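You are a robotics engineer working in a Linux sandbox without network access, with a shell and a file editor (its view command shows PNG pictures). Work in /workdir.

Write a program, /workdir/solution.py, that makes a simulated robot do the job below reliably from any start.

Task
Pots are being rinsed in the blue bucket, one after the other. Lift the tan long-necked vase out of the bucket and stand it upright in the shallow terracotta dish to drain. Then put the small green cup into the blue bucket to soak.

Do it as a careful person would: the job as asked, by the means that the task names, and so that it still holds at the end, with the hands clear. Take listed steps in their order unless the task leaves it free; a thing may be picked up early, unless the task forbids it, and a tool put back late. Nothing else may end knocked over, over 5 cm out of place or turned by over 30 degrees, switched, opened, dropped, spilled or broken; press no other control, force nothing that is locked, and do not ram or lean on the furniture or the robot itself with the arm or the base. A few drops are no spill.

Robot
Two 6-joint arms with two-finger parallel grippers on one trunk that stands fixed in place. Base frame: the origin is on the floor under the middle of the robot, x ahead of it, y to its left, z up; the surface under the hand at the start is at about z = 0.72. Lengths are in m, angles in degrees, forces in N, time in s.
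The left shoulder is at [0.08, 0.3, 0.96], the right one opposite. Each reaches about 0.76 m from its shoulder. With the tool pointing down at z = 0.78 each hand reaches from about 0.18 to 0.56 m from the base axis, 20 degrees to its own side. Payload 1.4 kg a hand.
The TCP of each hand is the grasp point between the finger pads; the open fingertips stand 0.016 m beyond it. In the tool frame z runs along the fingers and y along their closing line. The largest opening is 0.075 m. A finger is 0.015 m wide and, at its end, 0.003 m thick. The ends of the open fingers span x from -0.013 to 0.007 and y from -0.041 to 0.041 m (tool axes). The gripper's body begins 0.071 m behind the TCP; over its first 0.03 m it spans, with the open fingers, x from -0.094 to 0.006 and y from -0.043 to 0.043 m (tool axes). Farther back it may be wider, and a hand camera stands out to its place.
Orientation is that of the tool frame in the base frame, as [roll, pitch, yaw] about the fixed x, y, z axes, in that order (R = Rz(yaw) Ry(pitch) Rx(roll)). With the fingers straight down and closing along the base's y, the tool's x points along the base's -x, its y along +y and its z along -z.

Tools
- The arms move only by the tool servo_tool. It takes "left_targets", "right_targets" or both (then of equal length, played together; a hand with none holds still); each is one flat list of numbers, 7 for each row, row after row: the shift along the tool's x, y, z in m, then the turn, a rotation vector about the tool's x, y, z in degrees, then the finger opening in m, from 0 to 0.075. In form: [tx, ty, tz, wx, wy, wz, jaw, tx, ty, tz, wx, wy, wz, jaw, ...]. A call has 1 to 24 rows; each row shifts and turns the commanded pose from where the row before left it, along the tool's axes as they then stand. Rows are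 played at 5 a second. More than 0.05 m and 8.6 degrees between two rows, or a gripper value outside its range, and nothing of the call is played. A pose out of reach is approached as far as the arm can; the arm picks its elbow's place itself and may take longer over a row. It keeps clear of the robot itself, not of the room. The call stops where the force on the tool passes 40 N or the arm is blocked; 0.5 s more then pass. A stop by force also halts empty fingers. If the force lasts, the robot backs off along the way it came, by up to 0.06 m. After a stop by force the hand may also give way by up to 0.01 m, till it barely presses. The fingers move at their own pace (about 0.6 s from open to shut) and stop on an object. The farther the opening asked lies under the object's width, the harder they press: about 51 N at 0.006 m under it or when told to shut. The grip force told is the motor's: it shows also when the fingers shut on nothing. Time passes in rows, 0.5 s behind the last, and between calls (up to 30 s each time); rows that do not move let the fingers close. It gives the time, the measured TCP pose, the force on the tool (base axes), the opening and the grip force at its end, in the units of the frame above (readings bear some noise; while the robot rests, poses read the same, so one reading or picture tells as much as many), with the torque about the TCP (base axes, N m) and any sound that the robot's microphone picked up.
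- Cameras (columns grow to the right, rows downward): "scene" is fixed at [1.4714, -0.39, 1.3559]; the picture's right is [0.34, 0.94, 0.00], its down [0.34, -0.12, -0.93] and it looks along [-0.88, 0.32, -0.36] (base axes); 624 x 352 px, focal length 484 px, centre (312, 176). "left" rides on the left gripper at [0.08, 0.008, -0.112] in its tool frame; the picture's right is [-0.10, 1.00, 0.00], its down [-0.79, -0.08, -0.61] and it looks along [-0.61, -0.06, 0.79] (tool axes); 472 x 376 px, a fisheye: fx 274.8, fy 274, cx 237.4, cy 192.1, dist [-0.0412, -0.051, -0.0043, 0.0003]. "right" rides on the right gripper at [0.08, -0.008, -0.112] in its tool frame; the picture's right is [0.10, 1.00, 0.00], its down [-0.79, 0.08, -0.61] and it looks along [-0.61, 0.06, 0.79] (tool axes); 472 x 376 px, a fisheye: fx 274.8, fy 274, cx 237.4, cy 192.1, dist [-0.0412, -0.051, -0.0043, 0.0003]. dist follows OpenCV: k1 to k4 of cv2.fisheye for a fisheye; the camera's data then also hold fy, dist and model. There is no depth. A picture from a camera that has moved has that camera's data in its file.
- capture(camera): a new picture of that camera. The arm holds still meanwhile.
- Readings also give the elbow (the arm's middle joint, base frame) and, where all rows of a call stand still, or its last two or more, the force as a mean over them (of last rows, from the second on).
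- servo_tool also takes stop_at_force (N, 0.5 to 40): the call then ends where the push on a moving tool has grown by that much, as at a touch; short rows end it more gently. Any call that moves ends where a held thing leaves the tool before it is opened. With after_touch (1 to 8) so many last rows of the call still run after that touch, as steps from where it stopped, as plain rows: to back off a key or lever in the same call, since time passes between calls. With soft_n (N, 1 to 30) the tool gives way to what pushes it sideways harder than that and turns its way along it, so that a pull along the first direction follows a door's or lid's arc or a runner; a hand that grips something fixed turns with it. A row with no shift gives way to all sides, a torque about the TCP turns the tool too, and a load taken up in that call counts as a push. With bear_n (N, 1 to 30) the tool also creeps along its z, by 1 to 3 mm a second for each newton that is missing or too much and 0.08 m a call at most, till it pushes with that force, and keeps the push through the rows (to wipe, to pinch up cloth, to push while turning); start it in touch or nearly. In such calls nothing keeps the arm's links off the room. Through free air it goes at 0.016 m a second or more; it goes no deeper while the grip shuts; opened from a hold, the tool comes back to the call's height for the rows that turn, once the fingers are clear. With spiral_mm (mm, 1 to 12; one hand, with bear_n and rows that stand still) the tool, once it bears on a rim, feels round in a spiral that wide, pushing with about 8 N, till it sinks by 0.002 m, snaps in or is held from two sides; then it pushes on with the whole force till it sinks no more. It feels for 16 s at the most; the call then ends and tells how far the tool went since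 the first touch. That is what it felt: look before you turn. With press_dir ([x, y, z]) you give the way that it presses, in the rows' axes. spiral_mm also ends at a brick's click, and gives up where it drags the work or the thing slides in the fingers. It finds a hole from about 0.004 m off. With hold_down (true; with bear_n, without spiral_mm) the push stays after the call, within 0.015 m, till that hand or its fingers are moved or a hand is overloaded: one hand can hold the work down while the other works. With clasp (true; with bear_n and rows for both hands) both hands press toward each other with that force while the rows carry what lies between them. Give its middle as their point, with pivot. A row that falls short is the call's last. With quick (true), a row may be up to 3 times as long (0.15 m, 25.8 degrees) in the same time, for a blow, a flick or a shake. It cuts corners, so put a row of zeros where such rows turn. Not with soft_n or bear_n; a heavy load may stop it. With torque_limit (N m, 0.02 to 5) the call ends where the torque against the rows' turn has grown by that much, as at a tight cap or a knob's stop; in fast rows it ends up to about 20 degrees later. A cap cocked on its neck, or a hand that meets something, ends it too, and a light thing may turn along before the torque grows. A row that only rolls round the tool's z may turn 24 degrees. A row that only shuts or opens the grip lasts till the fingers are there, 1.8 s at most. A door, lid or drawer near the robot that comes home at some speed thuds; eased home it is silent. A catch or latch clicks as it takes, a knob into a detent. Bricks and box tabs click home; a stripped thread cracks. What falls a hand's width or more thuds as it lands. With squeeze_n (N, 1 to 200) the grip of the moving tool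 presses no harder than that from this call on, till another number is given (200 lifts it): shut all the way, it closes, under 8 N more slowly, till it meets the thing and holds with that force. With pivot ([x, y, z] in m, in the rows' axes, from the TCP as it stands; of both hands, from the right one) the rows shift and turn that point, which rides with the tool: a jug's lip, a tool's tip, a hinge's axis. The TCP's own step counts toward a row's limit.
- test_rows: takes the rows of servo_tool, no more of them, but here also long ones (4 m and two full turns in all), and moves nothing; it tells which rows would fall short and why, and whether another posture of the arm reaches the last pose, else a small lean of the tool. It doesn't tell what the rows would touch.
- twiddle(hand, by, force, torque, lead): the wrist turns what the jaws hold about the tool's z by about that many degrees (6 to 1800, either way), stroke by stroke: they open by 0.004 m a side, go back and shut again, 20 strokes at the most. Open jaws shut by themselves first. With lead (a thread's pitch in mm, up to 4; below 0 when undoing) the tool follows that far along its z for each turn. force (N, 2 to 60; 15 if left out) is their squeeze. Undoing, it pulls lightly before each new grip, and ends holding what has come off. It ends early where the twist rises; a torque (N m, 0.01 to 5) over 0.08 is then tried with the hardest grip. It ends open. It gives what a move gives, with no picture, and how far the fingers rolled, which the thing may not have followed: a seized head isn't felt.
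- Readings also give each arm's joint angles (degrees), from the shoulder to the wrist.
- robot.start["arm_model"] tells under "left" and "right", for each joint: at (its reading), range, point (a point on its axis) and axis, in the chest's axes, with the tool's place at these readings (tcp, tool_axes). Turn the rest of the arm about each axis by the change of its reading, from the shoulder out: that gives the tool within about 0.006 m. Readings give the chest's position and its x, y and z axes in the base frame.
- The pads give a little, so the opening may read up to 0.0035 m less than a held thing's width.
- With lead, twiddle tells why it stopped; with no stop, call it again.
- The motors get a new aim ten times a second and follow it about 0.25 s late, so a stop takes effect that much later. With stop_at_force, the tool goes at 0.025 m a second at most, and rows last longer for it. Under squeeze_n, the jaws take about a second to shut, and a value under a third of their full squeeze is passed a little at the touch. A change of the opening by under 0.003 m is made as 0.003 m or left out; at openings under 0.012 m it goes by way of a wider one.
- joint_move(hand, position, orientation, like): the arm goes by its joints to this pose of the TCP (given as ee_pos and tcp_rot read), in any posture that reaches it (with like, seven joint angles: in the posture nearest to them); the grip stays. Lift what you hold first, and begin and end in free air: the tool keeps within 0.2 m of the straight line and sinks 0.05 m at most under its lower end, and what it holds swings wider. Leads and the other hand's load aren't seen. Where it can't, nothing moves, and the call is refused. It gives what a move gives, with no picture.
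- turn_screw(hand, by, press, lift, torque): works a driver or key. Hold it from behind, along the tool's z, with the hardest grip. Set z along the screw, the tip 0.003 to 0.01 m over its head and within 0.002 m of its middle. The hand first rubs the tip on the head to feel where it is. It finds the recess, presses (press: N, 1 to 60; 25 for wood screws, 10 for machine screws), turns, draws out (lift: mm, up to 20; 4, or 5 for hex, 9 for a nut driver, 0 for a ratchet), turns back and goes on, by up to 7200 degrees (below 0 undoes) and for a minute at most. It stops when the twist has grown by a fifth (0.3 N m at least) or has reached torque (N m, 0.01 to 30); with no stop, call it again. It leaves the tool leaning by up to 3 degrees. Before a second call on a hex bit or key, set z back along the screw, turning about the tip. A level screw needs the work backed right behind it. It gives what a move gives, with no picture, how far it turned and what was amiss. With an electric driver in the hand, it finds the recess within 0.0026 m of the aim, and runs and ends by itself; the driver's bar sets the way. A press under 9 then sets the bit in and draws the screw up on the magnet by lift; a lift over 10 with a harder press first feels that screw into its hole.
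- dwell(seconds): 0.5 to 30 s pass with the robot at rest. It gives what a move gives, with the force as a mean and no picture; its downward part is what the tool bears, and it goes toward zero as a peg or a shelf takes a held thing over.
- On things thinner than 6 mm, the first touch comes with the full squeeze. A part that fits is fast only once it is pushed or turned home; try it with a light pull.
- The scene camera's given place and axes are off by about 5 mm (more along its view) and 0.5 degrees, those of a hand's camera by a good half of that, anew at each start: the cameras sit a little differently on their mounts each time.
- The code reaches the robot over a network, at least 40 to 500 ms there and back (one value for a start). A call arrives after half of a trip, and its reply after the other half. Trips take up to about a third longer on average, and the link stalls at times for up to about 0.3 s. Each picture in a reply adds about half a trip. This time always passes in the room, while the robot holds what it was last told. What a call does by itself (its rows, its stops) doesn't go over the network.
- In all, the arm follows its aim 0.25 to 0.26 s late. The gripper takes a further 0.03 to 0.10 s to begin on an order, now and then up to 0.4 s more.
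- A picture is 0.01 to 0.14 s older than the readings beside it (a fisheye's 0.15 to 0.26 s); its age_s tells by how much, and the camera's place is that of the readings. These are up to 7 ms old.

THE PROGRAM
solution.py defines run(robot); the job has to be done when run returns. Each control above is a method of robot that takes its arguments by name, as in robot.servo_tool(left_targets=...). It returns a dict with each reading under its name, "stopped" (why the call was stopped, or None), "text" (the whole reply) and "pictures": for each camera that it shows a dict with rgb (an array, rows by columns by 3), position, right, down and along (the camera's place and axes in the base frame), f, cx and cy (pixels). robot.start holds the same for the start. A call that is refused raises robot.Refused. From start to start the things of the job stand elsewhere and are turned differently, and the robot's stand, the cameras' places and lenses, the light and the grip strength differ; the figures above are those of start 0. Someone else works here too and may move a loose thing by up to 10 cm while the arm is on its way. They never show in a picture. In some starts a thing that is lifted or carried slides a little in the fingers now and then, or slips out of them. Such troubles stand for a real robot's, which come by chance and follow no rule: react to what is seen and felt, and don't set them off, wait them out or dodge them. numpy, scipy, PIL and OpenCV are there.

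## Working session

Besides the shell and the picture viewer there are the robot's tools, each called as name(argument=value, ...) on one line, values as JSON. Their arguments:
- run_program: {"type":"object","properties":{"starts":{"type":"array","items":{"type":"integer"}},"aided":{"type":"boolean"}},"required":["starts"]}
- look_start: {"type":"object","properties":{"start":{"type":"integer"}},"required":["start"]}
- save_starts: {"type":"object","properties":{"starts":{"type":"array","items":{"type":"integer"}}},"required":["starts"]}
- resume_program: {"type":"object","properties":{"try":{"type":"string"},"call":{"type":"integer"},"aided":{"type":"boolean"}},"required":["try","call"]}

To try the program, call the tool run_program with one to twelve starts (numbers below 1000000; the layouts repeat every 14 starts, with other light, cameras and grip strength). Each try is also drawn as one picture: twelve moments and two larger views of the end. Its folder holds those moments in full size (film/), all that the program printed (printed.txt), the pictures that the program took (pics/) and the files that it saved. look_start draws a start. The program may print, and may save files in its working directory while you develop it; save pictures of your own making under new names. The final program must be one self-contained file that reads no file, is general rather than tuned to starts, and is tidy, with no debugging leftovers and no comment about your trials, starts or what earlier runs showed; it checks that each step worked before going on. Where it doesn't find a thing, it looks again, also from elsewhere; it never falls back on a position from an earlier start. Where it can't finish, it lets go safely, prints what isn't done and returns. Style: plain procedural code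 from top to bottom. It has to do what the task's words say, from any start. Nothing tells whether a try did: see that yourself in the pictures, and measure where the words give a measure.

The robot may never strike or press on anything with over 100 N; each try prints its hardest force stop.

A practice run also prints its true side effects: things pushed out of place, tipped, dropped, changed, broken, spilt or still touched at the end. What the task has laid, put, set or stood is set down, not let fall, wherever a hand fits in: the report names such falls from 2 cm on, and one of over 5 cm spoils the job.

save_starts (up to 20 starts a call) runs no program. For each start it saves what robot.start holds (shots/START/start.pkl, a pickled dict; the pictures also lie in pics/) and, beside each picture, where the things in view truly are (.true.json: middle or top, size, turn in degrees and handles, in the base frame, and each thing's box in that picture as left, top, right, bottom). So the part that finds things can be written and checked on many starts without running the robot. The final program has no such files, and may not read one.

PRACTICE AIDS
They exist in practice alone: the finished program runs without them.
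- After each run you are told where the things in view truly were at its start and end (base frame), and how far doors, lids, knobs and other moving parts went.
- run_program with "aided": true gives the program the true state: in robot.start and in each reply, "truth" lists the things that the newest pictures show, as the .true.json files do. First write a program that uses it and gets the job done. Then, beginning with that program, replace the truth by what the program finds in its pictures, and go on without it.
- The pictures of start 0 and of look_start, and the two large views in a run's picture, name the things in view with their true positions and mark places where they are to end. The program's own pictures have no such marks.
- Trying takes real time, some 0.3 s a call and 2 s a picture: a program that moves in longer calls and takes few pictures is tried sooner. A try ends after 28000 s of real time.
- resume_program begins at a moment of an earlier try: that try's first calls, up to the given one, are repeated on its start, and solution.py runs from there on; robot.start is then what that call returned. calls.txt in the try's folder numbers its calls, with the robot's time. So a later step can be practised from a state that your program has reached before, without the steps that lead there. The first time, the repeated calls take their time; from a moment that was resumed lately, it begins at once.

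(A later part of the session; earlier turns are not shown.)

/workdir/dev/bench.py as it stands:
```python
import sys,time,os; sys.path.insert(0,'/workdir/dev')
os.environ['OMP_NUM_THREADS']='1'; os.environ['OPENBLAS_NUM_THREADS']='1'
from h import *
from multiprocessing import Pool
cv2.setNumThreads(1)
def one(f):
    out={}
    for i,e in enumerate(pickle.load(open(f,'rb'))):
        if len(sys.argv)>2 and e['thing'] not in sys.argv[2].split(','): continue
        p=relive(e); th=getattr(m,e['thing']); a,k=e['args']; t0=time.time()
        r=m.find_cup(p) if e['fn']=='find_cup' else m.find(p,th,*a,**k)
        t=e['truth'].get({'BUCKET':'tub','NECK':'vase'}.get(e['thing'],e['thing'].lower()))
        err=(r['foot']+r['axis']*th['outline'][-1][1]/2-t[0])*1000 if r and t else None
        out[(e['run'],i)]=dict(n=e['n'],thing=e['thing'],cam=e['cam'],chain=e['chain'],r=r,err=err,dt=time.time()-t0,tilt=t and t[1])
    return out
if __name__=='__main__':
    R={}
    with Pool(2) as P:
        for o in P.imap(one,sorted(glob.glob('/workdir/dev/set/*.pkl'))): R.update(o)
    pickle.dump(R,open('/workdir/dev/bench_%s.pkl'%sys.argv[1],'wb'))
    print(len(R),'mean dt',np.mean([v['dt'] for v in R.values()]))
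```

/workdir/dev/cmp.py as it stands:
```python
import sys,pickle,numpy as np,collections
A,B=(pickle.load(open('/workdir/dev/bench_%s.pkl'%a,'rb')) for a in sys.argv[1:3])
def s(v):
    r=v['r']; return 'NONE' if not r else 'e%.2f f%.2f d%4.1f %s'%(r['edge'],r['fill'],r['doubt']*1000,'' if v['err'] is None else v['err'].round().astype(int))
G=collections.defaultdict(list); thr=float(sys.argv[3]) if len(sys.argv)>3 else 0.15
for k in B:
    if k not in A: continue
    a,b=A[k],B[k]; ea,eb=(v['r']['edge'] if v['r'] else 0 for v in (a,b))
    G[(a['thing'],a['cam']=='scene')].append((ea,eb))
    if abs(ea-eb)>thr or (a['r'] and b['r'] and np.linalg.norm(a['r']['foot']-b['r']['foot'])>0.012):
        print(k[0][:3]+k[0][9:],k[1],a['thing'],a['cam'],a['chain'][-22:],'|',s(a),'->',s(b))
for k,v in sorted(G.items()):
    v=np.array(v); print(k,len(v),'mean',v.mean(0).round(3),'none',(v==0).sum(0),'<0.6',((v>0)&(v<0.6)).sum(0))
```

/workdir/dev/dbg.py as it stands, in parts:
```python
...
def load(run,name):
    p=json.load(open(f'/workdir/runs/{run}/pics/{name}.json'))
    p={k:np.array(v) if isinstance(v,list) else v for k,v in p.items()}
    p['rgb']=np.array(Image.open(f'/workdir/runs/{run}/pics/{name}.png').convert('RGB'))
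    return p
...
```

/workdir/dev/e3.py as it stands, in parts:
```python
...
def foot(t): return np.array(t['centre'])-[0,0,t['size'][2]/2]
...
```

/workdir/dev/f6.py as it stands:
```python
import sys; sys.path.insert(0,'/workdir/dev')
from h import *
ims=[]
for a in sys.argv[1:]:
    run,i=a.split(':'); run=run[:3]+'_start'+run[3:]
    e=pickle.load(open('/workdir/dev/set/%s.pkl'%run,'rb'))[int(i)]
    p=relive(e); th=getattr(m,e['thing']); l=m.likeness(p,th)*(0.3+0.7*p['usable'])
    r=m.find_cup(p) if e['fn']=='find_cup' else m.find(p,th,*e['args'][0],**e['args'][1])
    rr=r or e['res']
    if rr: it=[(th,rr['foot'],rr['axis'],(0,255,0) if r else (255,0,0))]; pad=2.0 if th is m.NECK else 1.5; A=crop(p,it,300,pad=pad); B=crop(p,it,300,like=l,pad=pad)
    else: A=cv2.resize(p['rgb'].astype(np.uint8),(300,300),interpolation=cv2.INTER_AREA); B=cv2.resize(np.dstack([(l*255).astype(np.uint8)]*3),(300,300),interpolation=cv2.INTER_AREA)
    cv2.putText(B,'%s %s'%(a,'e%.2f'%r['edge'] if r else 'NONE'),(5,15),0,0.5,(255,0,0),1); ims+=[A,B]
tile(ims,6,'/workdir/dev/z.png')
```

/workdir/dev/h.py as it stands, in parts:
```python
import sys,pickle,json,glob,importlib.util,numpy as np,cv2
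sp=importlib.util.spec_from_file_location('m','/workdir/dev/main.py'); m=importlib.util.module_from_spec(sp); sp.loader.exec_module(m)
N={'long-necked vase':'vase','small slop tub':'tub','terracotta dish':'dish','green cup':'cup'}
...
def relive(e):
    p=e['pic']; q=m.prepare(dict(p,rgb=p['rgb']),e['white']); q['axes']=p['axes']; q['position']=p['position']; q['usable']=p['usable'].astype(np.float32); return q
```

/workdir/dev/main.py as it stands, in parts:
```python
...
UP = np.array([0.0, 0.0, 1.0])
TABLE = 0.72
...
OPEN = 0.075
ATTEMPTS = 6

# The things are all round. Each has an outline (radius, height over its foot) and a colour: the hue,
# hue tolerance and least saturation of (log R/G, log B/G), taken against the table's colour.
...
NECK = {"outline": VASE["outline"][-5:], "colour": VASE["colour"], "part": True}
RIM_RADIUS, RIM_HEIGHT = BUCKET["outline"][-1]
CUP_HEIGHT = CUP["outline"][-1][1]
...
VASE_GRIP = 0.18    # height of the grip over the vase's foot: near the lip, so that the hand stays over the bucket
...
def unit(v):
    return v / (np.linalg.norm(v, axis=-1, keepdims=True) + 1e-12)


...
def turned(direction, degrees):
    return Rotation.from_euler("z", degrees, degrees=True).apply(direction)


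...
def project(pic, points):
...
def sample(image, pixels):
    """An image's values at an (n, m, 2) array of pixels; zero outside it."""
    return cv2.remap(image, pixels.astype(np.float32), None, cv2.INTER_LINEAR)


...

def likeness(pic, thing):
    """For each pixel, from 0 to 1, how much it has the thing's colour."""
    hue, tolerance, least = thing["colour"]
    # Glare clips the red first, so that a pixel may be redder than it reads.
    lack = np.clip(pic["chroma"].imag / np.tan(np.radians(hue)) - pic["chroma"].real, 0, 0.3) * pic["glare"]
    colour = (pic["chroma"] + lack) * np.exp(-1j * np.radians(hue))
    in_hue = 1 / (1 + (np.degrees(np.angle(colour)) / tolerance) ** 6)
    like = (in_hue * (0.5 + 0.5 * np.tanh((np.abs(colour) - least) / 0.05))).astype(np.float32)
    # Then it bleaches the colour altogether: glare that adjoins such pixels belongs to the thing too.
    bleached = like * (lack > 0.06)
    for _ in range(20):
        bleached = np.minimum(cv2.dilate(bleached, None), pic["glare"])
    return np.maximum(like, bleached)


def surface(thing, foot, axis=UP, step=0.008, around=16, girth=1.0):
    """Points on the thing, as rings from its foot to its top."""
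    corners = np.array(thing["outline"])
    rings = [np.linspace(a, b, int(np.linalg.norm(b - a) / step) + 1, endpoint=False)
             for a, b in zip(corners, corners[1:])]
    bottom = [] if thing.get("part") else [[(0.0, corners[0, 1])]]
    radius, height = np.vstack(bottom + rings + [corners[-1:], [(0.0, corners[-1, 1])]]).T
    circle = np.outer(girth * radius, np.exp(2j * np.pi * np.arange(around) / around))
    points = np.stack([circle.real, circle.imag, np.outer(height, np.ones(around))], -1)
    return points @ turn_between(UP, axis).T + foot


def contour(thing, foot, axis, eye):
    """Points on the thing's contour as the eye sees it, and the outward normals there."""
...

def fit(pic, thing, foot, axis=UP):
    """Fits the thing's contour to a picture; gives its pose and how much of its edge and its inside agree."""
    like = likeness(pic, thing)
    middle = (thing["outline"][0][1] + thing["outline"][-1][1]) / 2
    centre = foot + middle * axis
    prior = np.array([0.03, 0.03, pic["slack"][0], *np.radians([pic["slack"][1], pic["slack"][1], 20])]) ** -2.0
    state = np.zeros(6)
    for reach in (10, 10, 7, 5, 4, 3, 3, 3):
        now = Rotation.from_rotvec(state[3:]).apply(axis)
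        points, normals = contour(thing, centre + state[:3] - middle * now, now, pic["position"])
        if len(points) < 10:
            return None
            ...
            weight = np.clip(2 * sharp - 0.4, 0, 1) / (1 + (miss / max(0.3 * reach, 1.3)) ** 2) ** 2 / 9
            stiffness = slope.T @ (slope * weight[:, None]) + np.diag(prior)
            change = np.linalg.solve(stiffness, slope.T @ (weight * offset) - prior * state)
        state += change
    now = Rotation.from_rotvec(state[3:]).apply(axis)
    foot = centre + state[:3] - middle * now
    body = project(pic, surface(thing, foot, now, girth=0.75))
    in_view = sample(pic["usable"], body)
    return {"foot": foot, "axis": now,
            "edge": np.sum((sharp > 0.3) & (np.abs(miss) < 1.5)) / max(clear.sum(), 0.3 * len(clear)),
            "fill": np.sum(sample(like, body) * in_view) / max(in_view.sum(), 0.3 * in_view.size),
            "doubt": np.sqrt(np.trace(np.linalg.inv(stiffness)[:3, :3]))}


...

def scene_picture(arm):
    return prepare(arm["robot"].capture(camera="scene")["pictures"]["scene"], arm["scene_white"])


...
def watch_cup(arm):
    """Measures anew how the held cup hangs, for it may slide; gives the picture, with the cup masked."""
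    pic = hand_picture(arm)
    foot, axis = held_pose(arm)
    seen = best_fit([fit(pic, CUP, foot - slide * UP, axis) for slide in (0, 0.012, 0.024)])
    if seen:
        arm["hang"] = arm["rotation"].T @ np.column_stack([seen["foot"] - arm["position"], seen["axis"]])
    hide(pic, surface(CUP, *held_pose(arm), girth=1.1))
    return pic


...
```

View /workdir/dev/z.png

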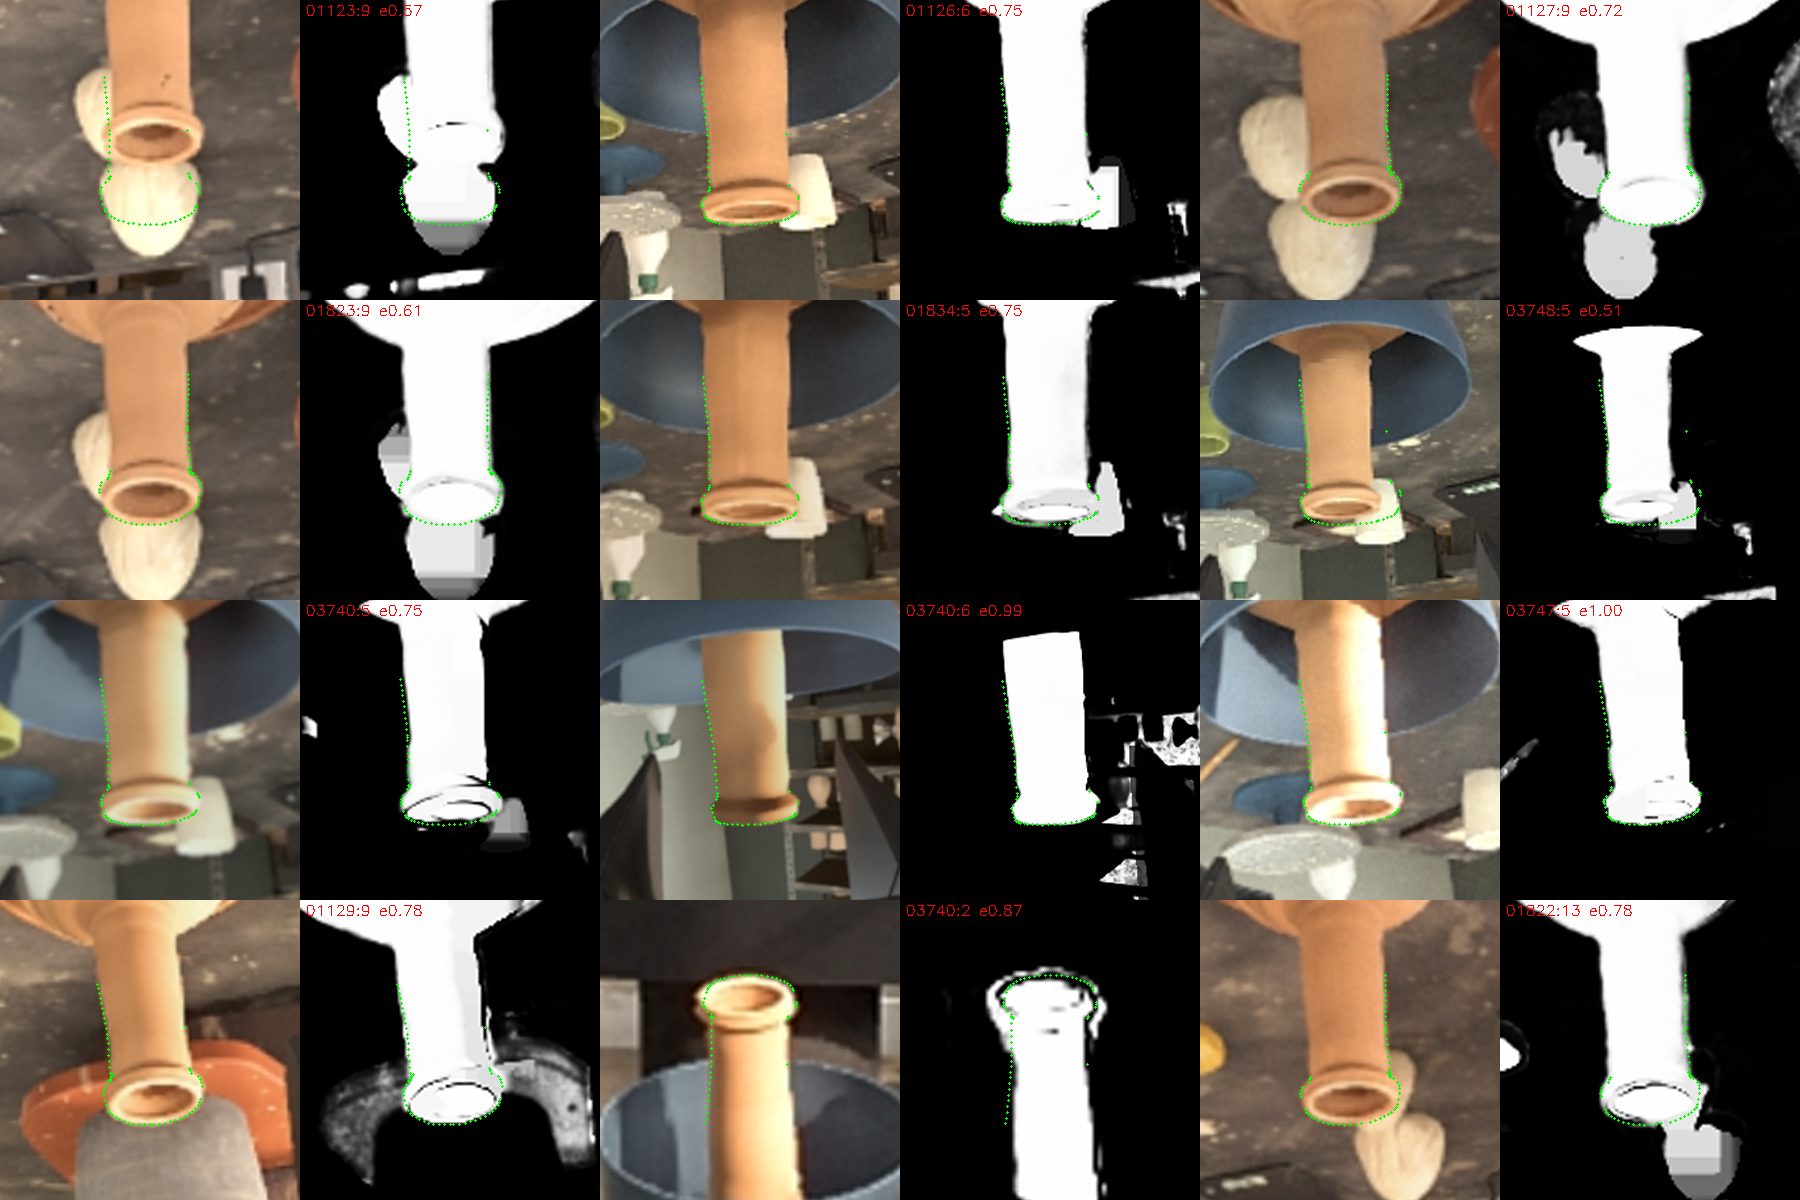

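```bash
cd /workdir && python3 - <<'E'
s=open('dev/main.py').read()
def rep(a,b,n=1):
    global s
    assert s.count(a)==n,(a,s.count(a))
    s=s.replace(a,b)
def between(a,b,new):
    global s
    s=s[:s.index(a)]+new+s[s.index(b):]

between("def likeness(","def surface(",'''def likeness(pic, thing):
    """For each pixel, from 0 to 1, how much it has the thing's colour."""
    hue, tolerance, least = thing["colour"]
    # Glare clips the red first, so that a pixel may be redder than it reads.
    lack = np.clip(pic["chroma"].imag / np.tan(np.radians(hue)) - pic["chroma"].real, 0, 0.3)
    colour = (pic["chroma"] + lack * pic["glare"]) * np.exp(-1j * np.radians(hue))
    in_hue = 1 / (1 + (np.degrees(np.angle(colour)) / tolerance) ** 6)
    return (in_hue * (0.5 + 0.5 * np.tanh((np.abs(colour) - least) / 0.05))).astype(np.float32)


def with_glare(pic, like):
    """Adds the glaring pixels that adjoin those of a thing, for glare may bleach its colour altogether."""
    bleached = like * pic["glare"]
    for _ in range(20):
        bleached = np.minimum(cv2.dilate(bleached, None), pic["glare"])
    return np.maximum(like, bleached)


''')
rep('''def fit(pic, thing, foot, axis=UP):
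    """Fits the thing's contour to a picture; gives its pose and how much of its edge and its inside agree."""
    like = likeness(pic, thing)
''','''def fit(pic, like, thing, foot, axis):
    """Fits the thing's contour to a picture; gives its pose and how well edge and inside agree, or None."""
''')
between('''    return {"foot": foot, "axis": now,''',"def scene_picture(",'''    edge = np.sum((sharp > 0.3) & (np.abs(miss) < 1.5)) / max(clear.sum(), 0.3 * len(clear))
    fill = np.sum(sample(like, body) * in_view) / max(in_view.sum(), 0.3 * in_view.size)
    doubt = np.sqrt(np.trace(np.linalg.inv(stiffness)[:3, :3]))
    if edge < thing["least_edge"] or fill < max(0.4, 0.85 - edge) or doubt > 0.012:
        return None
    return {"foot": foot, "axis": now, "edge": edge, "fill": fill, "doubt": doubt}


def best_fit(fits):
    return max(filter(None, fits), key=lambda seen: seen["edge"] * seen["fill"], default=None)


def sure(seen):
    return seen is not None and seen["edge"] > 0.8


def edge_match(pic, like, thing, foot, axis, shifts, width):
    """For each shift of the thing, how well its colour ends at its contour."""
    points, normals = (a[::3] for a in contour(thing, foot, axis, pic["position"]))
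    inner, outer = (sample(like, project(pic, shifts[:, None] + points + side * width * normals)) for side in (-1, 1))
    return (inner - 1.5 * outer).mean(1)


def search(pic, like, thing, near, within, axis):
    """Fits the thing at the places that its colour fills best; gives the best fit, or None."""
    shown = like * pic["usable"]
    body = surface(thing, np.zeros(3), axis, 0.015, 10, 0.85).reshape(-1, 3)
    step = 0.004 if within < 0.06 else 0.01
    most_rise = round(pic["slack"][0] / step)
    if near is None:
        low, high = (0.2, -0.55, TABLE - surface(thing, np.zeros(3), axis)[..., 2].min()), (0.85, 0.6)
    else:
        low, high = near - [within, within, 0], near + within
    xs, ys = np.meshgrid(np.arange(low[0], high[0], step), np.arange(low[1], high[1], step))
    feet = np.stack([xs, ys, np.full_like(xs, low[2])], -1).reshape(-1, 3)
    pixels = project(pic, feet[:, None] + body)
    score = sample(shown, pixels).mean(1) / np.maximum(sample(pic["usable"], pixels).mean(1), 0.3)
    peaks = np.flatnonzero((score == maximum_filter(score.reshape(xs.shape), 7).ravel()) & (score > 0.12))
    fits = []
    for peak in peaks[np.argsort(-score[peaks])][:4]:
        # A partly hidden thing fills many places equally well: its edge decides among them.
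        shifts = feet[score > 0.08] - feet[peak]
        shifts = shifts[np.linalg.norm(shifts, axis=1) < max(0.05, 1.5 * thing["outline"][-1][0])]
        shifts = np.vstack([shifts + rise * step * UP for rise in range(-most_rise, most_rise + 1)])
        match = edge_match(pic, shown, thing, feet[peak], axis, shifts, 0.7 * step)
        fits.append(fit(pic, like, thing, feet[peak] + shifts[match.argmax()], axis))
    return best_fit(fits)


def find(pic, thing, near=None, within=0.16, axis=UP):
    """Searches a picture for the thing, near a place or all over the table; gives its fit, or None."""
    like = likeness(pic, thing)
    return best_fit(search(pic, mask, thing, near, within, axis) for mask in (like, with_glare(pic, like)))


def find_leaning(pic, bucket):
    """Searches for the neck of a vase that leans in the bucket, whose wall keeps its belly in the middle."""
    like = with_glare(pic, likeness(pic, NECK)) * pic["usable"]
    belly = bucket["foot"] + (BUCKET["floor"] + BELLY) * bucket["axis"]
    leans = np.arange(-0.64, 0.65, 0.08)
    axes = [unit(np.array([x, y, 1])) for x in leans for y in leans if np.hypot(x, y) < 0.65]
    axes.sort(key=lambda axis: -edge_match(pic, like, NECK, belly - BELLY * axis, axis, np.zeros((1, 3)), 0.006)[0])
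    neck = best_fit(find(pic, NECK, belly - BELLY * axis, 0.012, axis) for axis in axes[:3])
    if neck is None:
        return None
    axis = unit(neck["foot"] + VASE_GRIP * neck["axis"] - belly)
    return dict(neck, foot=neck["foot"] + VASE_GRIP * (neck["axis"] - axis), axis=axis)


def find_vase(pic, near=None, axis=UP):
    """Searches for the vase by its neck: where it was, in the bucket, and wherever else it may stand."""
    neck = None if near is None else find(pic, NECK, near, 0.04, axis)
    bucket = None if neck else find(pic, BUCKET, near)
    if bucket:
        neck = find(pic, NECK, bucket["foot"] + BUCKET["floor"] * UP, 0.03)
        if not sure(neck):
            neck = best_fit([neck, find_leaning(pic, bucket)])
    vase = None if neck else find(pic, VASE, near)
    return find(pic, NECK, vase["foot"], 0.04) if vase else neck


def find_cup(pic):
    """Searches for the cup standing and, unless that is sure, lying on its side in any direction."""
    fits = [find(pic, CUP)]
    if not sure(fits[0]):
        fits += [find(pic, CUP, axis=turned([1.0, 0.0, 0.0], degrees)) for degrees in range(0, 360, 24)]
    return best_fit(fits)


''')
between("# The things are all round.","RIM_RADIUS, RIM_HEIGHT =",'''# The things are all round. Each has an outline (radius, height over its foot), a colour (the hue, hue tolerance and
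# least saturation of (log R/G, log B/G), taken against the table's) and a least share of its edge that must be seen.
BUCKET = {"outline": [(0.056, 0.0), (0.067, 0.125), (0.0695, 0.15)], "floor": 0.004,
          "colour": (139, 35, 0.18), "least_edge": 0.33}
DISH = {"outline": [(0.055, 0.0), (0.077, 0.016), (0.094, 0.035), (0.091, 0.04)], "floor": 0.007,
        "colour": (-46, 13, 0.22), "least_edge": 0.33}
CUP = {"outline": [(0.0215, 0.0), (0.0248, 0.01), (0.0247, 0.059), (0.023, 0.062)],
       "colour": (-98, 12, 0.2), "least_edge": 0.33}
VASE = {"outline": [(0.034, 0.0), (0.0485, 0.02), (0.055, 0.042), (0.056, 0.072), (0.034, 0.096), (0.0215, 0.108),
                    (0.019, 0.12), (0.0186, 0.145), (0.0159, 0.175), (0.016, 0.198), (0.0192, 0.203), (0.018, 0.208)],
        "colour": (-49, 16, 0.18), "least_edge": 0.33}
NECK = {"outline": VASE["outline"][-5:], "part": True, "colour": VASE["colour"], "least_edge": 0.55}
BELLY = 0.055       # height of the middle of the vase's belly
''')
rep("ATTEMPTS = 6\n","SWERVES = (0, 0, 15, -15, 25, -25, 0)   # one for each attempt: how far aside the hand then faces, to see things anew\n")
rep('''    seen = best_fit([fit(pic, CUP, foot - slide * UP, axis) for slide in (0, 0.012, 0.024)])
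''','''    like = likeness(pic, CUP)
    seen = best_fit(fit(pic, like, CUP, foot - slide * UP, axis) for slide in (0, 0.012, 0.024))
''')
open('dev/main.py','w').write(s)
E
time python3 dev/bench.py v5c && python3 dev/cmp.py v5a v5c 0.12 | cut -c1-150
```

```text
864 mean dt 0.5926353202925788
01129 3 DISH left  | e0.87 f0.90 d 3.8 [-5 -9 -4] -> e1.00 f1.00 d 3.3 [-12  -6   4]
01129 9 NECK left vase_in_dish/find_vase | e0.74 f0.85 d10.0 [  3  -4 -10] -> e0.80 f0.98 d 6.8 [-17  -6   3]
01129 10 DISH left vase_in_dish | e0.91 f0.98 d 3.9 [ -5 -12  -8] -> e0.97 f0.99 d 3.6 [-14 -10   2]
01833 3 DISH left  | e0.84 f1.00 d 3.7 [15 -8  1] -> e0.95 f1.00 d 3.8 [ 7 -1  9]
01833 10 DISH left vase_in_dish | e0.85 f1.00 d 4.1 [  6 -12   0] -> e1.01 f1.00 d 3.6 [ 0 -6  8]
01834 10 DISH left vase_in_dish | e0.78 f1.00 d 4.5 [-2  0 -9] -> e0.97 f0.99 d 3.9 [-7  1  0]
03740 2 NECK scene locate/find_vase | e0.60 f0.66 d 6.0 [ 0  0 -1] -> e0.87 f0.97 d 5.6 [-1  3 -1]
03740 5 NECK left p_vase/grasp/find_vase | e0.53 f0.63 d11.3 [ 10 -17   3] -> e0.76 f0.95 d 5.5 [-7 -3 11]
03740 6 NECK left p_vase/grasp/find_vase | e0.78 f0.97 d 5.5 [ 22 -25  19] -> e0.99 f1.00 d 2.9 [-6 -4 11]
03740 8 NECK left p_vase/grasp/find_vase | e0.55 f0.63 d11.5 [  9 -15   3] -> e0.78 f0.95 d 5.8 [-5 -3 10]
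03740 9 NECK left p_vase/grasp/find_vase | e0.72 f0.97 d 6.4 [ 29 -32  21] -> e0.99 f1.00 d 2.9 [-7 -4 11]
03740 12 VASE left p_vase/grasp/find_vase | NONE -> e0.33 f0.59 d 4.1 [ 10 -18  14]
03741 12 CUP scene locate/find_cup | e0.79 f0.98 d 3.6 [11 10  0] -> e0.85 f0.99 d 3.7 [ 5  9 -6]
03742 3 DISH left  | NONE -> e0.90 f0.99 d 3.8 [13  5 17]
03742 4 DISH left  | NONE -> e0.92 f0.99 d 3.8 [13  5 17]
03742 5 DISH left  | NONE -> e0.90 f0.99 d 3.9 [13  5 17]
03742 6 DISH left  | NONE -> e0.91 f0.99 d 3.8 [13  6 17]
03747 2 NECK scene locate/find_vase | e0.58 f0.65 d 7.0 [ 5 -4  0] -> e0.94 f0.95 d 6.5 [ 8 -3  0]
03747 3 DISH left  | e0.85 f0.88 d 4.3 [19 -9  1] -> e1.00 f1.00 d 3.5 [13 -5  4]
03747 5 NECK left p_vase/grasp/find_vase | NONE -> e1.00 f0.99 d 5.5 [  0 -17  11]
03747 7 NECK left p_vase/grasp/find_vase | NONE -> e1.00 f0.99 d 5.5 [ -1 -17  11]
03747 8 VASE left p_vase/grasp/find_vase | NONE -> e0.69 f0.66 d 3.3 [  2 -21  10]
03747 9 DISH left  | e0.83 f0.89 d 4.3 [ 14 -19   1] -> e0.98 f1.00 d 3.5 [  9 -14   5]
03747 10 NECK left p_vase/grasp/find_vase | e0.52 f0.63 d10.4 [ 23 -48   0] -> e1.00 f0.98 d 5.3 [ -2 -19  11]
03747 11 NECK left p_vase/grasp/find_vase | e0.82 f0.83 d 2.9 [  2 -19   8] -> e0.97 f0.99 d 2.5 [  2 -20   9]
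03747 13 DISH left  | e0.87 f0.90 d 4.4 [ 12 -24   2] -> e1.00 f1.00 d 3.7 [  7 -19   5]
03747 15 VASE left p_vase/grasp/find_vase | NONE -> e0.70 f0.66 d 3.3 [  0 -23  10]
03747 17 VASE left p_vase/grasp/find_vase | e0.42 f0.46 d 6.6 [  5 -30   7] -> e0.70 f0.67 d 3.4 [  1 -24  10]
03747 19 VASE left p_vase/grasp/find_vase | NONE -> e0.68 f0.65 d 3.3 [  0 -23  10]
03748 11 NECK left locate/find_vase | e0.45 f0.81 d11.6 [ -2  31 -22] -> NONE
03749 12 CUP scene locate/find_cup | e0.80 f0.99 d 3.1 [  8 -10  -1] -> e0.88 f0.98 d 3.1 [ -2 -10  -6]
('BUCKET', False) 158 mean [0.777 0.778] none [7 7] <0.6 [4 4]
('BUCKET', True) 71 mean [0.832 0.832] none [0 0] <0.6 [1 1]
('CUP', False) 151 mean [0.865 0.865] none [10 10] <0.6 [0 0]
('CUP', True) 31 mean [0.87  0.875] none [0 0] <0.6 [0 0]
('DISH', False) 101 mean [0.942 0.998] none [4 0] <0.6 [0 0]
('DISH', True) 111 mean [0.747 0.745] none [4 4] <0.6 [11 12]
('NECK', False) 169 mean [0.869 0.888] none [13 12] <0.6 [4 0]
('NECK', True) 40 mean [0.917 0.935] none [0 0] <0.6 [2 0]
('VASE', False) 30 mean [0.03 0.12] none [28 24] <0.6 [2 2]
('VASE', True) 2 mean [0.173 0.173] none [1 1] <0.6 [1 1]
real	4m27.331s
user	7m39.324s
sys	0m29.504s
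```

```bash
cd /workdir && cat > dev/low.py <<'E'
import sys,pickle,numpy as np
B=pickle.load(open('/workdir/dev/bench_%s.pkl'%sys.argv[1],'rb'))
for k,v in sorted(B.items(),key=lambda kv:kv[1]['thing']):
    r=v['r']
    if v['thing']!='VASE' and (not r or r['edge']<0.58): print('%s:%d'%(k[0][:3]+k[0][9:],k[1]),v['thing'],v['cam'],v['chain'][-24:],'t',v['tilt'],'NONE' if not r else 'e%.2f f%.2f %s'%(r['edge'],r['fill'],v['err'].round().astype(int)))
E
python3 dev/low.py v5c
```

```text
01837:12 BUCKET left locate/find_vase t 86 NONE
01837:14 BUCKET left locate/find_vase t 86 NONE
01837:17 BUCKET left locate/find_vase t 86 e0.36 f0.75 [-18  51  17]
01837:19 BUCKET left locate/find_vase t 86 e0.35 f0.75 [-18  51  16]
01937:18 BUCKET right sink_cup/enter_bucket t 0 NONE
03748:23 BUCKET left asp_vase/grasp/find_vase t 0 NONE
03748:26 BUCKET left asp_vase/grasp/find_vase t 0 NONE
03748:29 BUCKET left asp_vase/grasp/find_vase t 0 NONE
03748:31 BUCKET left asp_vase/grasp/find_vase t 0 NONE
03750:8 BUCKET left asp_vase/grasp/find_vase t 0 e0.54 f0.98 [  26 -119   18]
01011:17 CUP right grasp_cup/grasp t 88 NONE
0103:14 CUP right grasp_cup/grasp t 0 NONE
0103:21 CUP right locate t 0 NONE
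0103:22 CUP right locate t 0 NONE
0103:23 CUP right locate t 0 NONE
0103:24 CUP right locate t 0 NONE
03746:23 CUP right locate/find_cup t 0 NONE
03746:24 CUP right locate/find_cup t 0 NONE
03746:25 CUP right locate/find_cup t 0 NONE
03746:26 CUP right locate/find_cup t 0 NONE
01011:0 DISH scene locate t 0 NONE
01011:5 DISH scene  t 0 NONE
01126:0 DISH scene locate t 0 NONE
01126:5 DISH scene  t 0 NONE
01129:0 DISH scene locate t 0 e0.55 f0.79 [12 -6  0]
01129:4 DISH scene  t 0 e0.53 f0.79 [12 -7  0]
01129:8 DISH scene stand_vase t 0 e0.53 f0.79 [12 -7  0]
01832:0 DISH scene locate t 0 e0.49 f0.46 [ 15 -16   0]
01832:4 DISH scene  t 0 e0.49 f0.46 [ 15 -15   0]
01832:8 DISH scene stand_vase t 0 e0.44 f0.44 [ 15 -15   0]
03742:0 DISH scene locate t 0 e0.50 f0.84 [10 -2  0]
03742:7 DISH scene  t 0 e0.48 f0.84 [10 -2  0]
03745:0 DISH scene locate t 0 e0.54 f0.85 [-13  -6   0]
03745:4 DISH scene  t 0 e0.53 f0.85 [-13  -6   0]
03745:8 DISH scene stand_vase t 0 e0.53 f0.85 [-13  -6   0]
01122:6 NECK left asp_vase/grasp/find_vase t 2 NONE
01128:10 NECK left asp_vase/grasp/find_vase t 27 NONE
01837:11 NECK left locate/find_vase t 106 NONE
01837:16 NECK left locate/find_vase t 106 NONE
01837:20 NECK left locate/find_vase t 106 NONE
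01837:22 NECK left locate/find_vase t 106 NONE
03748:9 NECK left locate/find_vase t 28 NONE
03748:11 NECK left locate/find_vase t 28 NONE
03748:14 NECK left locate/find_vase t 28 NONE
03748:16 NECK left locate/find_vase t 28 NONE
03748:22 NECK left asp_vase/grasp/find_vase t 28 NONE
03750:9 NECK left asp_vase/grasp/find_vase t 2 NONE
```

```bash
cd /workdir && python3 dev/f6.py 01011:0 01126:0 01129:0 01832:0 03742:0 03745:0 01937:18 01122:6 03750:9 0103:14 01011:17 03750:8
```

```text
(no output)
```

View /workdir/dev/z.png

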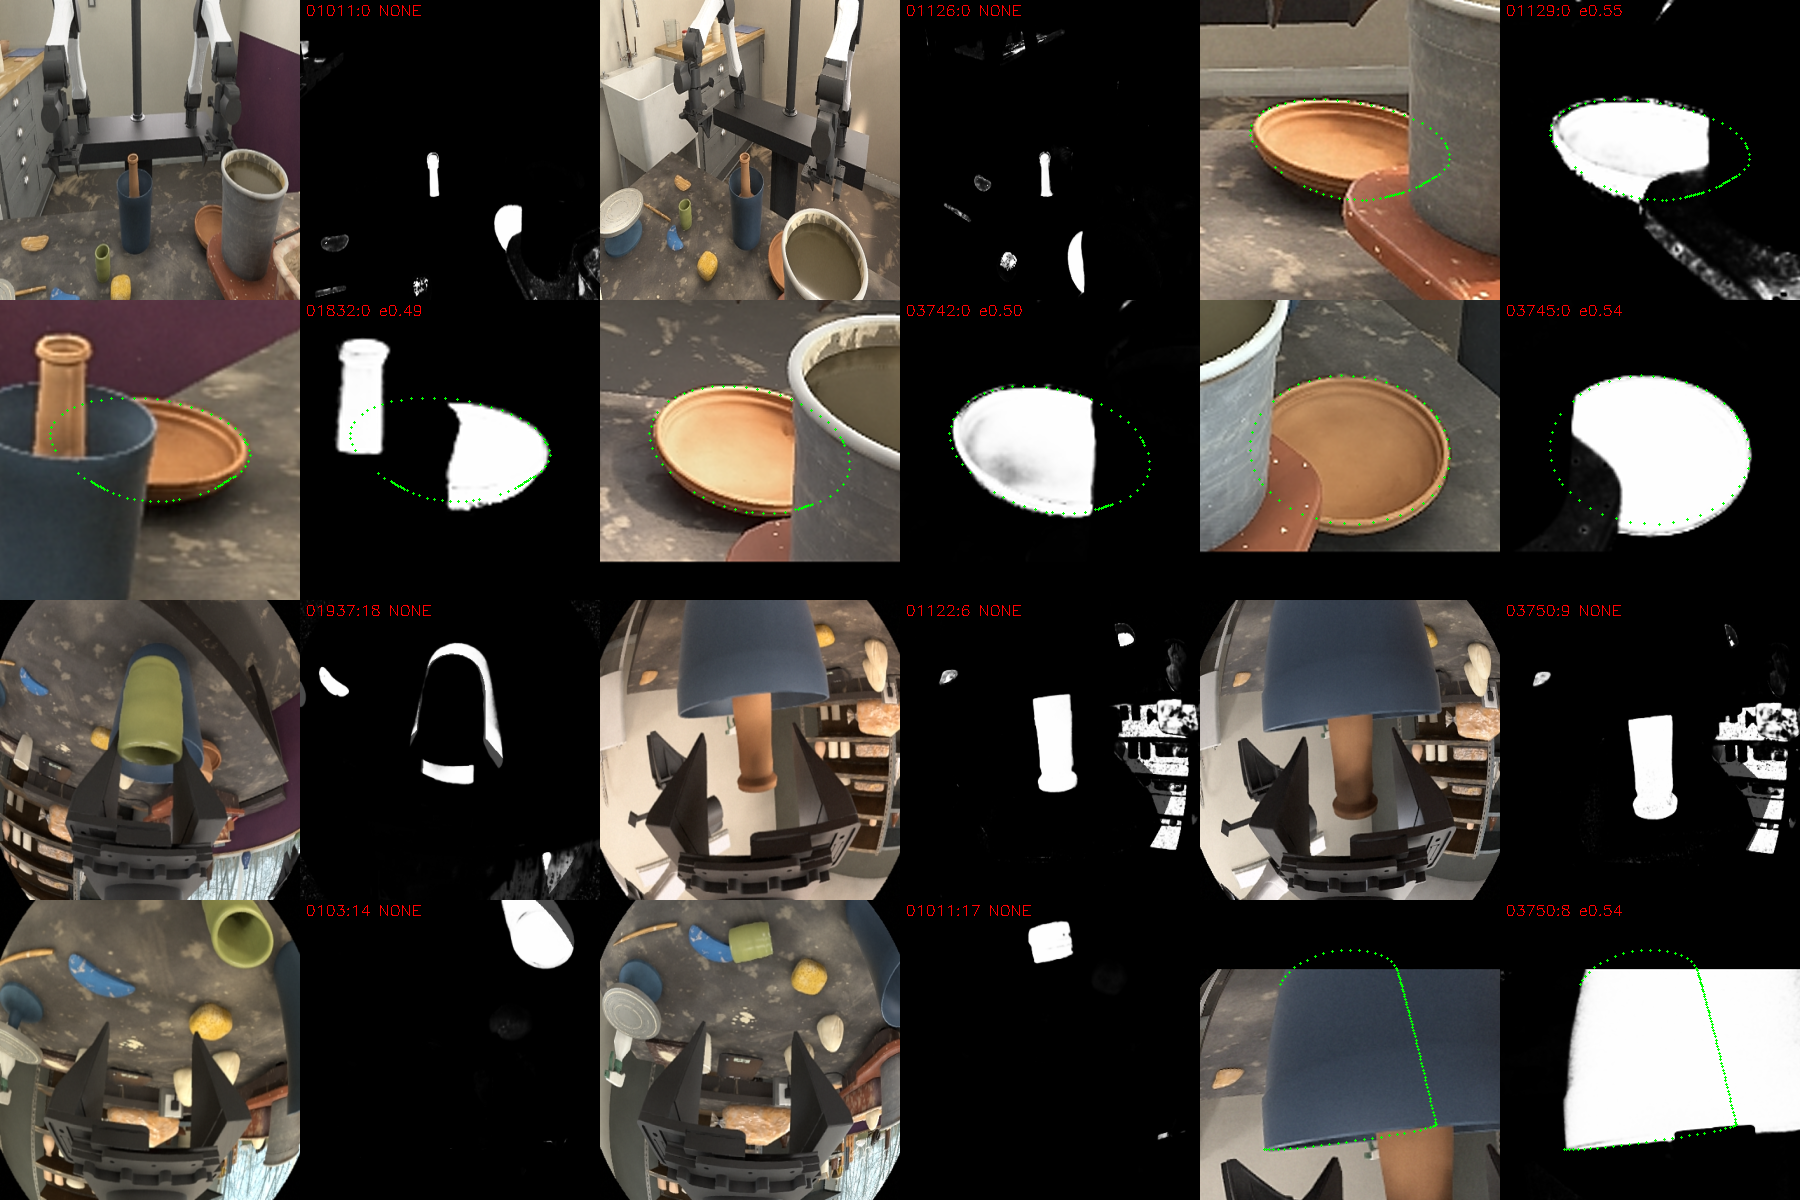

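```bash
cd /workdir && cat > dev/f7.py <<'E'
import sys; sys.path.insert(0,'/workdir/dev')
from h import *
run,i=sys.argv[1].split(':'); run=run[:3]+'_start'+run[3:]
e=pickle.load(open('/workdir/dev/set/%s.pkl'%run,'rb'))[int(i)]
p=relive(e); th=getattr(m,e['thing']); print(e['args'],e['truth'],p['position'])
of=m.fit
def f(pic,like,thing,foot,axis):
    r=of(pic,like,dict(thing,least_edge=0),foot,axis); print(foot.round(3),r and {k:np.round(v,3) for k,v in r.items()}); return r
m.fit=f
m.find(p,th,*e['args'][0],**e['args'][1])
E
python3 dev/f7.py 01122:6; python3 dev/f7.py 01822:6
```

```text
((array([ 0.44257596, -0.05444986,  0.7233051 ]), 0.04), {}) {'vase': ((0.441, -0.032, 0.829), 2, 0.722), 'dish': ((0.465, 0.188, 0.74), 0, 0.72), 'cup': ((0.68, -0.141, 0.751), 0, 0.72), 'tub': ((0.441, -0.03, 0.795), 0, 0.72)} [0.30980398 0.07537088 0.90081363]
[ 0.447 -0.058  0.731] {'foot': array([ 0.431, -0.036,  0.726]), 'axis': array([-0.011, -0.017,  1.   ]), 'edge': np.float64(0.32), 'fill': np.float32(0.825), 'doubt': np.float64(0.005)}
[ 0.447 -0.058  0.731] {'foot': array([ 0.431, -0.037,  0.726]), 'axis': array([-0.011, -0.017,  1.   ]), 'edge': np.float64(0.32), 'fill': np.float32(0.826), 'doubt': np.float64(0.005)}
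((array([ 0.428327  , -0.03861407,  0.72569915]), 0.04), {}) {'vase': ((0.441, -0.032, 0.829), 2, 0.722), 'dish': ((0.465, 0.188, 0.74), 0, 0.72), 'cup': ((0.68, -0.141, 0.751), 0, 0.72), 'tub': ((0.441, -0.03, 0.795), 0, 0.72)} [0.29610347 0.08946902 0.90381435]
[ 0.432 -0.043  0.742] {'foot': array([ 0.428, -0.039,  0.741]), 'axis': array([-0.006,  0.006,  1.   ]), 'edge': np.float64(0.98), 'fill': np.float32(0.994), 'doubt': np.float64(0.004)}
[ 0.432 -0.043  0.742] {'foot': array([ 0.428, -0.039,  0.741]), 'axis': array([-0.006,  0.005,  1.   ]), 'edge': np.float64(0.98), 'fill': np.float32(0.995), 'doubt': np.float64(0.004)}
```

```bash
cd /workdir && cat > dev/stress.py <<'E'
import sys,time,os; sys.path.insert(0,'/workdir/dev')
os.environ['OMP_NUM_THREADS']='1'; os.environ['OPENBLAS_NUM_THREADS']='1'
from h import *
from multiprocessing import Pool
cv2.setNumThreads(1)
B=pickle.load(open('/workdir/dev/bench_%s.pkl'%sys.argv[1],'rb')); TH=sys.argv[2]; AMP=np.array(eval(sys.argv[3]))
def one(f):
    out=[]
    for i,e in enumerate(pickle.load(open(f,'rb'))):
        v=B.get((e['run'],i))
        if not v or e['thing']!=TH or e['cam']=='scene' or e['fn']!='find' or not v['r'] or v['r']['edge']<0.7 or not e['args'][0]: continue
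        p=relive(e); th=getattr(m,TH); a,k=e['args']; rng=np.random.default_rng(i+int(e['run'][9:])*100)
        for t in range(2):
            r=m.find(p,th,v['r']['foot']+AMP*rng.uniform(-1,1,3),*a[1:],**k); H=th['outline'][-1][1]*(0.9 if TH=='NECK' else 0.5)
            d=np.linalg.norm(r['foot']+H*r['axis']-v['r']['foot']-H*v['r']['axis'])*1000 if r else 999
            out.append(('%s:%d'%(e['run'][:3]+e['run'][9:],i),round(float(d)),r and round(float(r['edge']),2)))
    return out
if __name__=='__main__':
    with Pool(2) as P: R=sum(P.map(one,sorted(glob.glob('/workdir/dev/set/*.pkl'))),[])
    d=np.array([r[1] for r in R]); print(len(R),'none',(d==999).sum(),'>8mm',((d>8)&(d<999)).sum(),'median',np.median(d),[r for r in R if r[1]>8])
E
time python3 dev/stress.py v5c NECK '[0.025,0.025,0.022]'
sed -i 's/match = edge_match(pic, shown, thing, feet\[peak\], axis, shifts, 0.7 \* step)/match = sum(edge_match(pic, shown, thing, feet[peak], axis, shifts, width * step) for width in (0.3, 0.7))/' dev/main.py
python3 dev/stress.py v5c NECK '[0.025,0.025,0.022]'; python3 dev/f7.py 01122:6
```

```text
312 none 4 >8mm 0 median 0.0 [('01124:7', 999, None), ('03744:7', 999, None), ('03750:7', 999, None), ('03750:7', 999, None)]
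312 none 4 >8mm 0 median 0.0 [('01124:7', 999, None), ('03744:7', 999, None), ('03750:7', 999, None), ('03750:7', 999, None)]
((array([ 0.44257596, -0.05444986,  0.7233051 ]), 0.04), {}) {'vase': ((0.441, -0.032, 0.829), 2, 0.722), 'dish': ((0.465, 0.188, 0.74), 0, 0.72), 'cup': ((0.68, -0.141, 0.751), 0, 0.72), 'tub': ((0.441, -0.03, 0.795), 0, 0.72)} [0.30980398 0.07537088 0.90081363]
[ 0.447 -0.058  0.731] {'foot': array([ 0.431, -0.036,  0.726]), 'axis': array([-0.011, -0.017,  1.   ]), 'edge': np.float64(0.32), 'fill': np.float32(0.825), 'doubt': np.float64(0.005)}
[ 0.447 -0.058  0.731] {'foot': array([ 0.431, -0.037,  0.726]), 'axis': array([-0.011, -0.017,  1.   ]), 'edge': np.float64(0.32), 'fill': np.float32(0.826), 'doubt': np.float64(0.005)}
real	0m45.361s
user	1m21.689s
sys	0m5.597s
```

```bash
cd /workdir && python3 - <<'E'
s=open('dev/main.py').read()
def rep(a,b,n=1):
    global s
    assert s.count(a)==n,(a,s.count(a))
    s=s.replace(a,b)
rep("match = sum(edge_match(pic, shown, thing, feet[peak], axis, shifts, width * step) for width in (0.3, 0.7))","match = edge_match(pic, shown, thing, feet[peak], axis, shifts, 0.7 * step)")
rep('''< max(0.05, 1.5 * thing["outline"][-1][0])]''','''< 0.12]''')
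open('dev/main.py','w').write(s)
E
python3 dev/stress.py v5c NECK '[0.025,0.025,0.022]'; python3 dev/f7.py 01122:6 | tail -1;  python3 dev/stress.py v5c CUP '[0.02,0.02,0.02]'; python3 dev/stress.py v5c BUCKET '[0.05,0.05,0.02]'
```

```text
312 none 0 >8mm 0 median 0.0 []
[ 0.427 -0.038  0.739] {'foot': array([ 0.429, -0.041,  0.741]), 'axis': array([-0.008,  0.009,  1.   ]), 'edge': np.float64(0.97), 'fill': np.float32(0.998), 'doubt': np.float64(0.003)}
206 none 0 >8mm 0 median 0.0 []
262 none 1 >8mm 0 median 0.0 [('01822:8', 999, None)]
```

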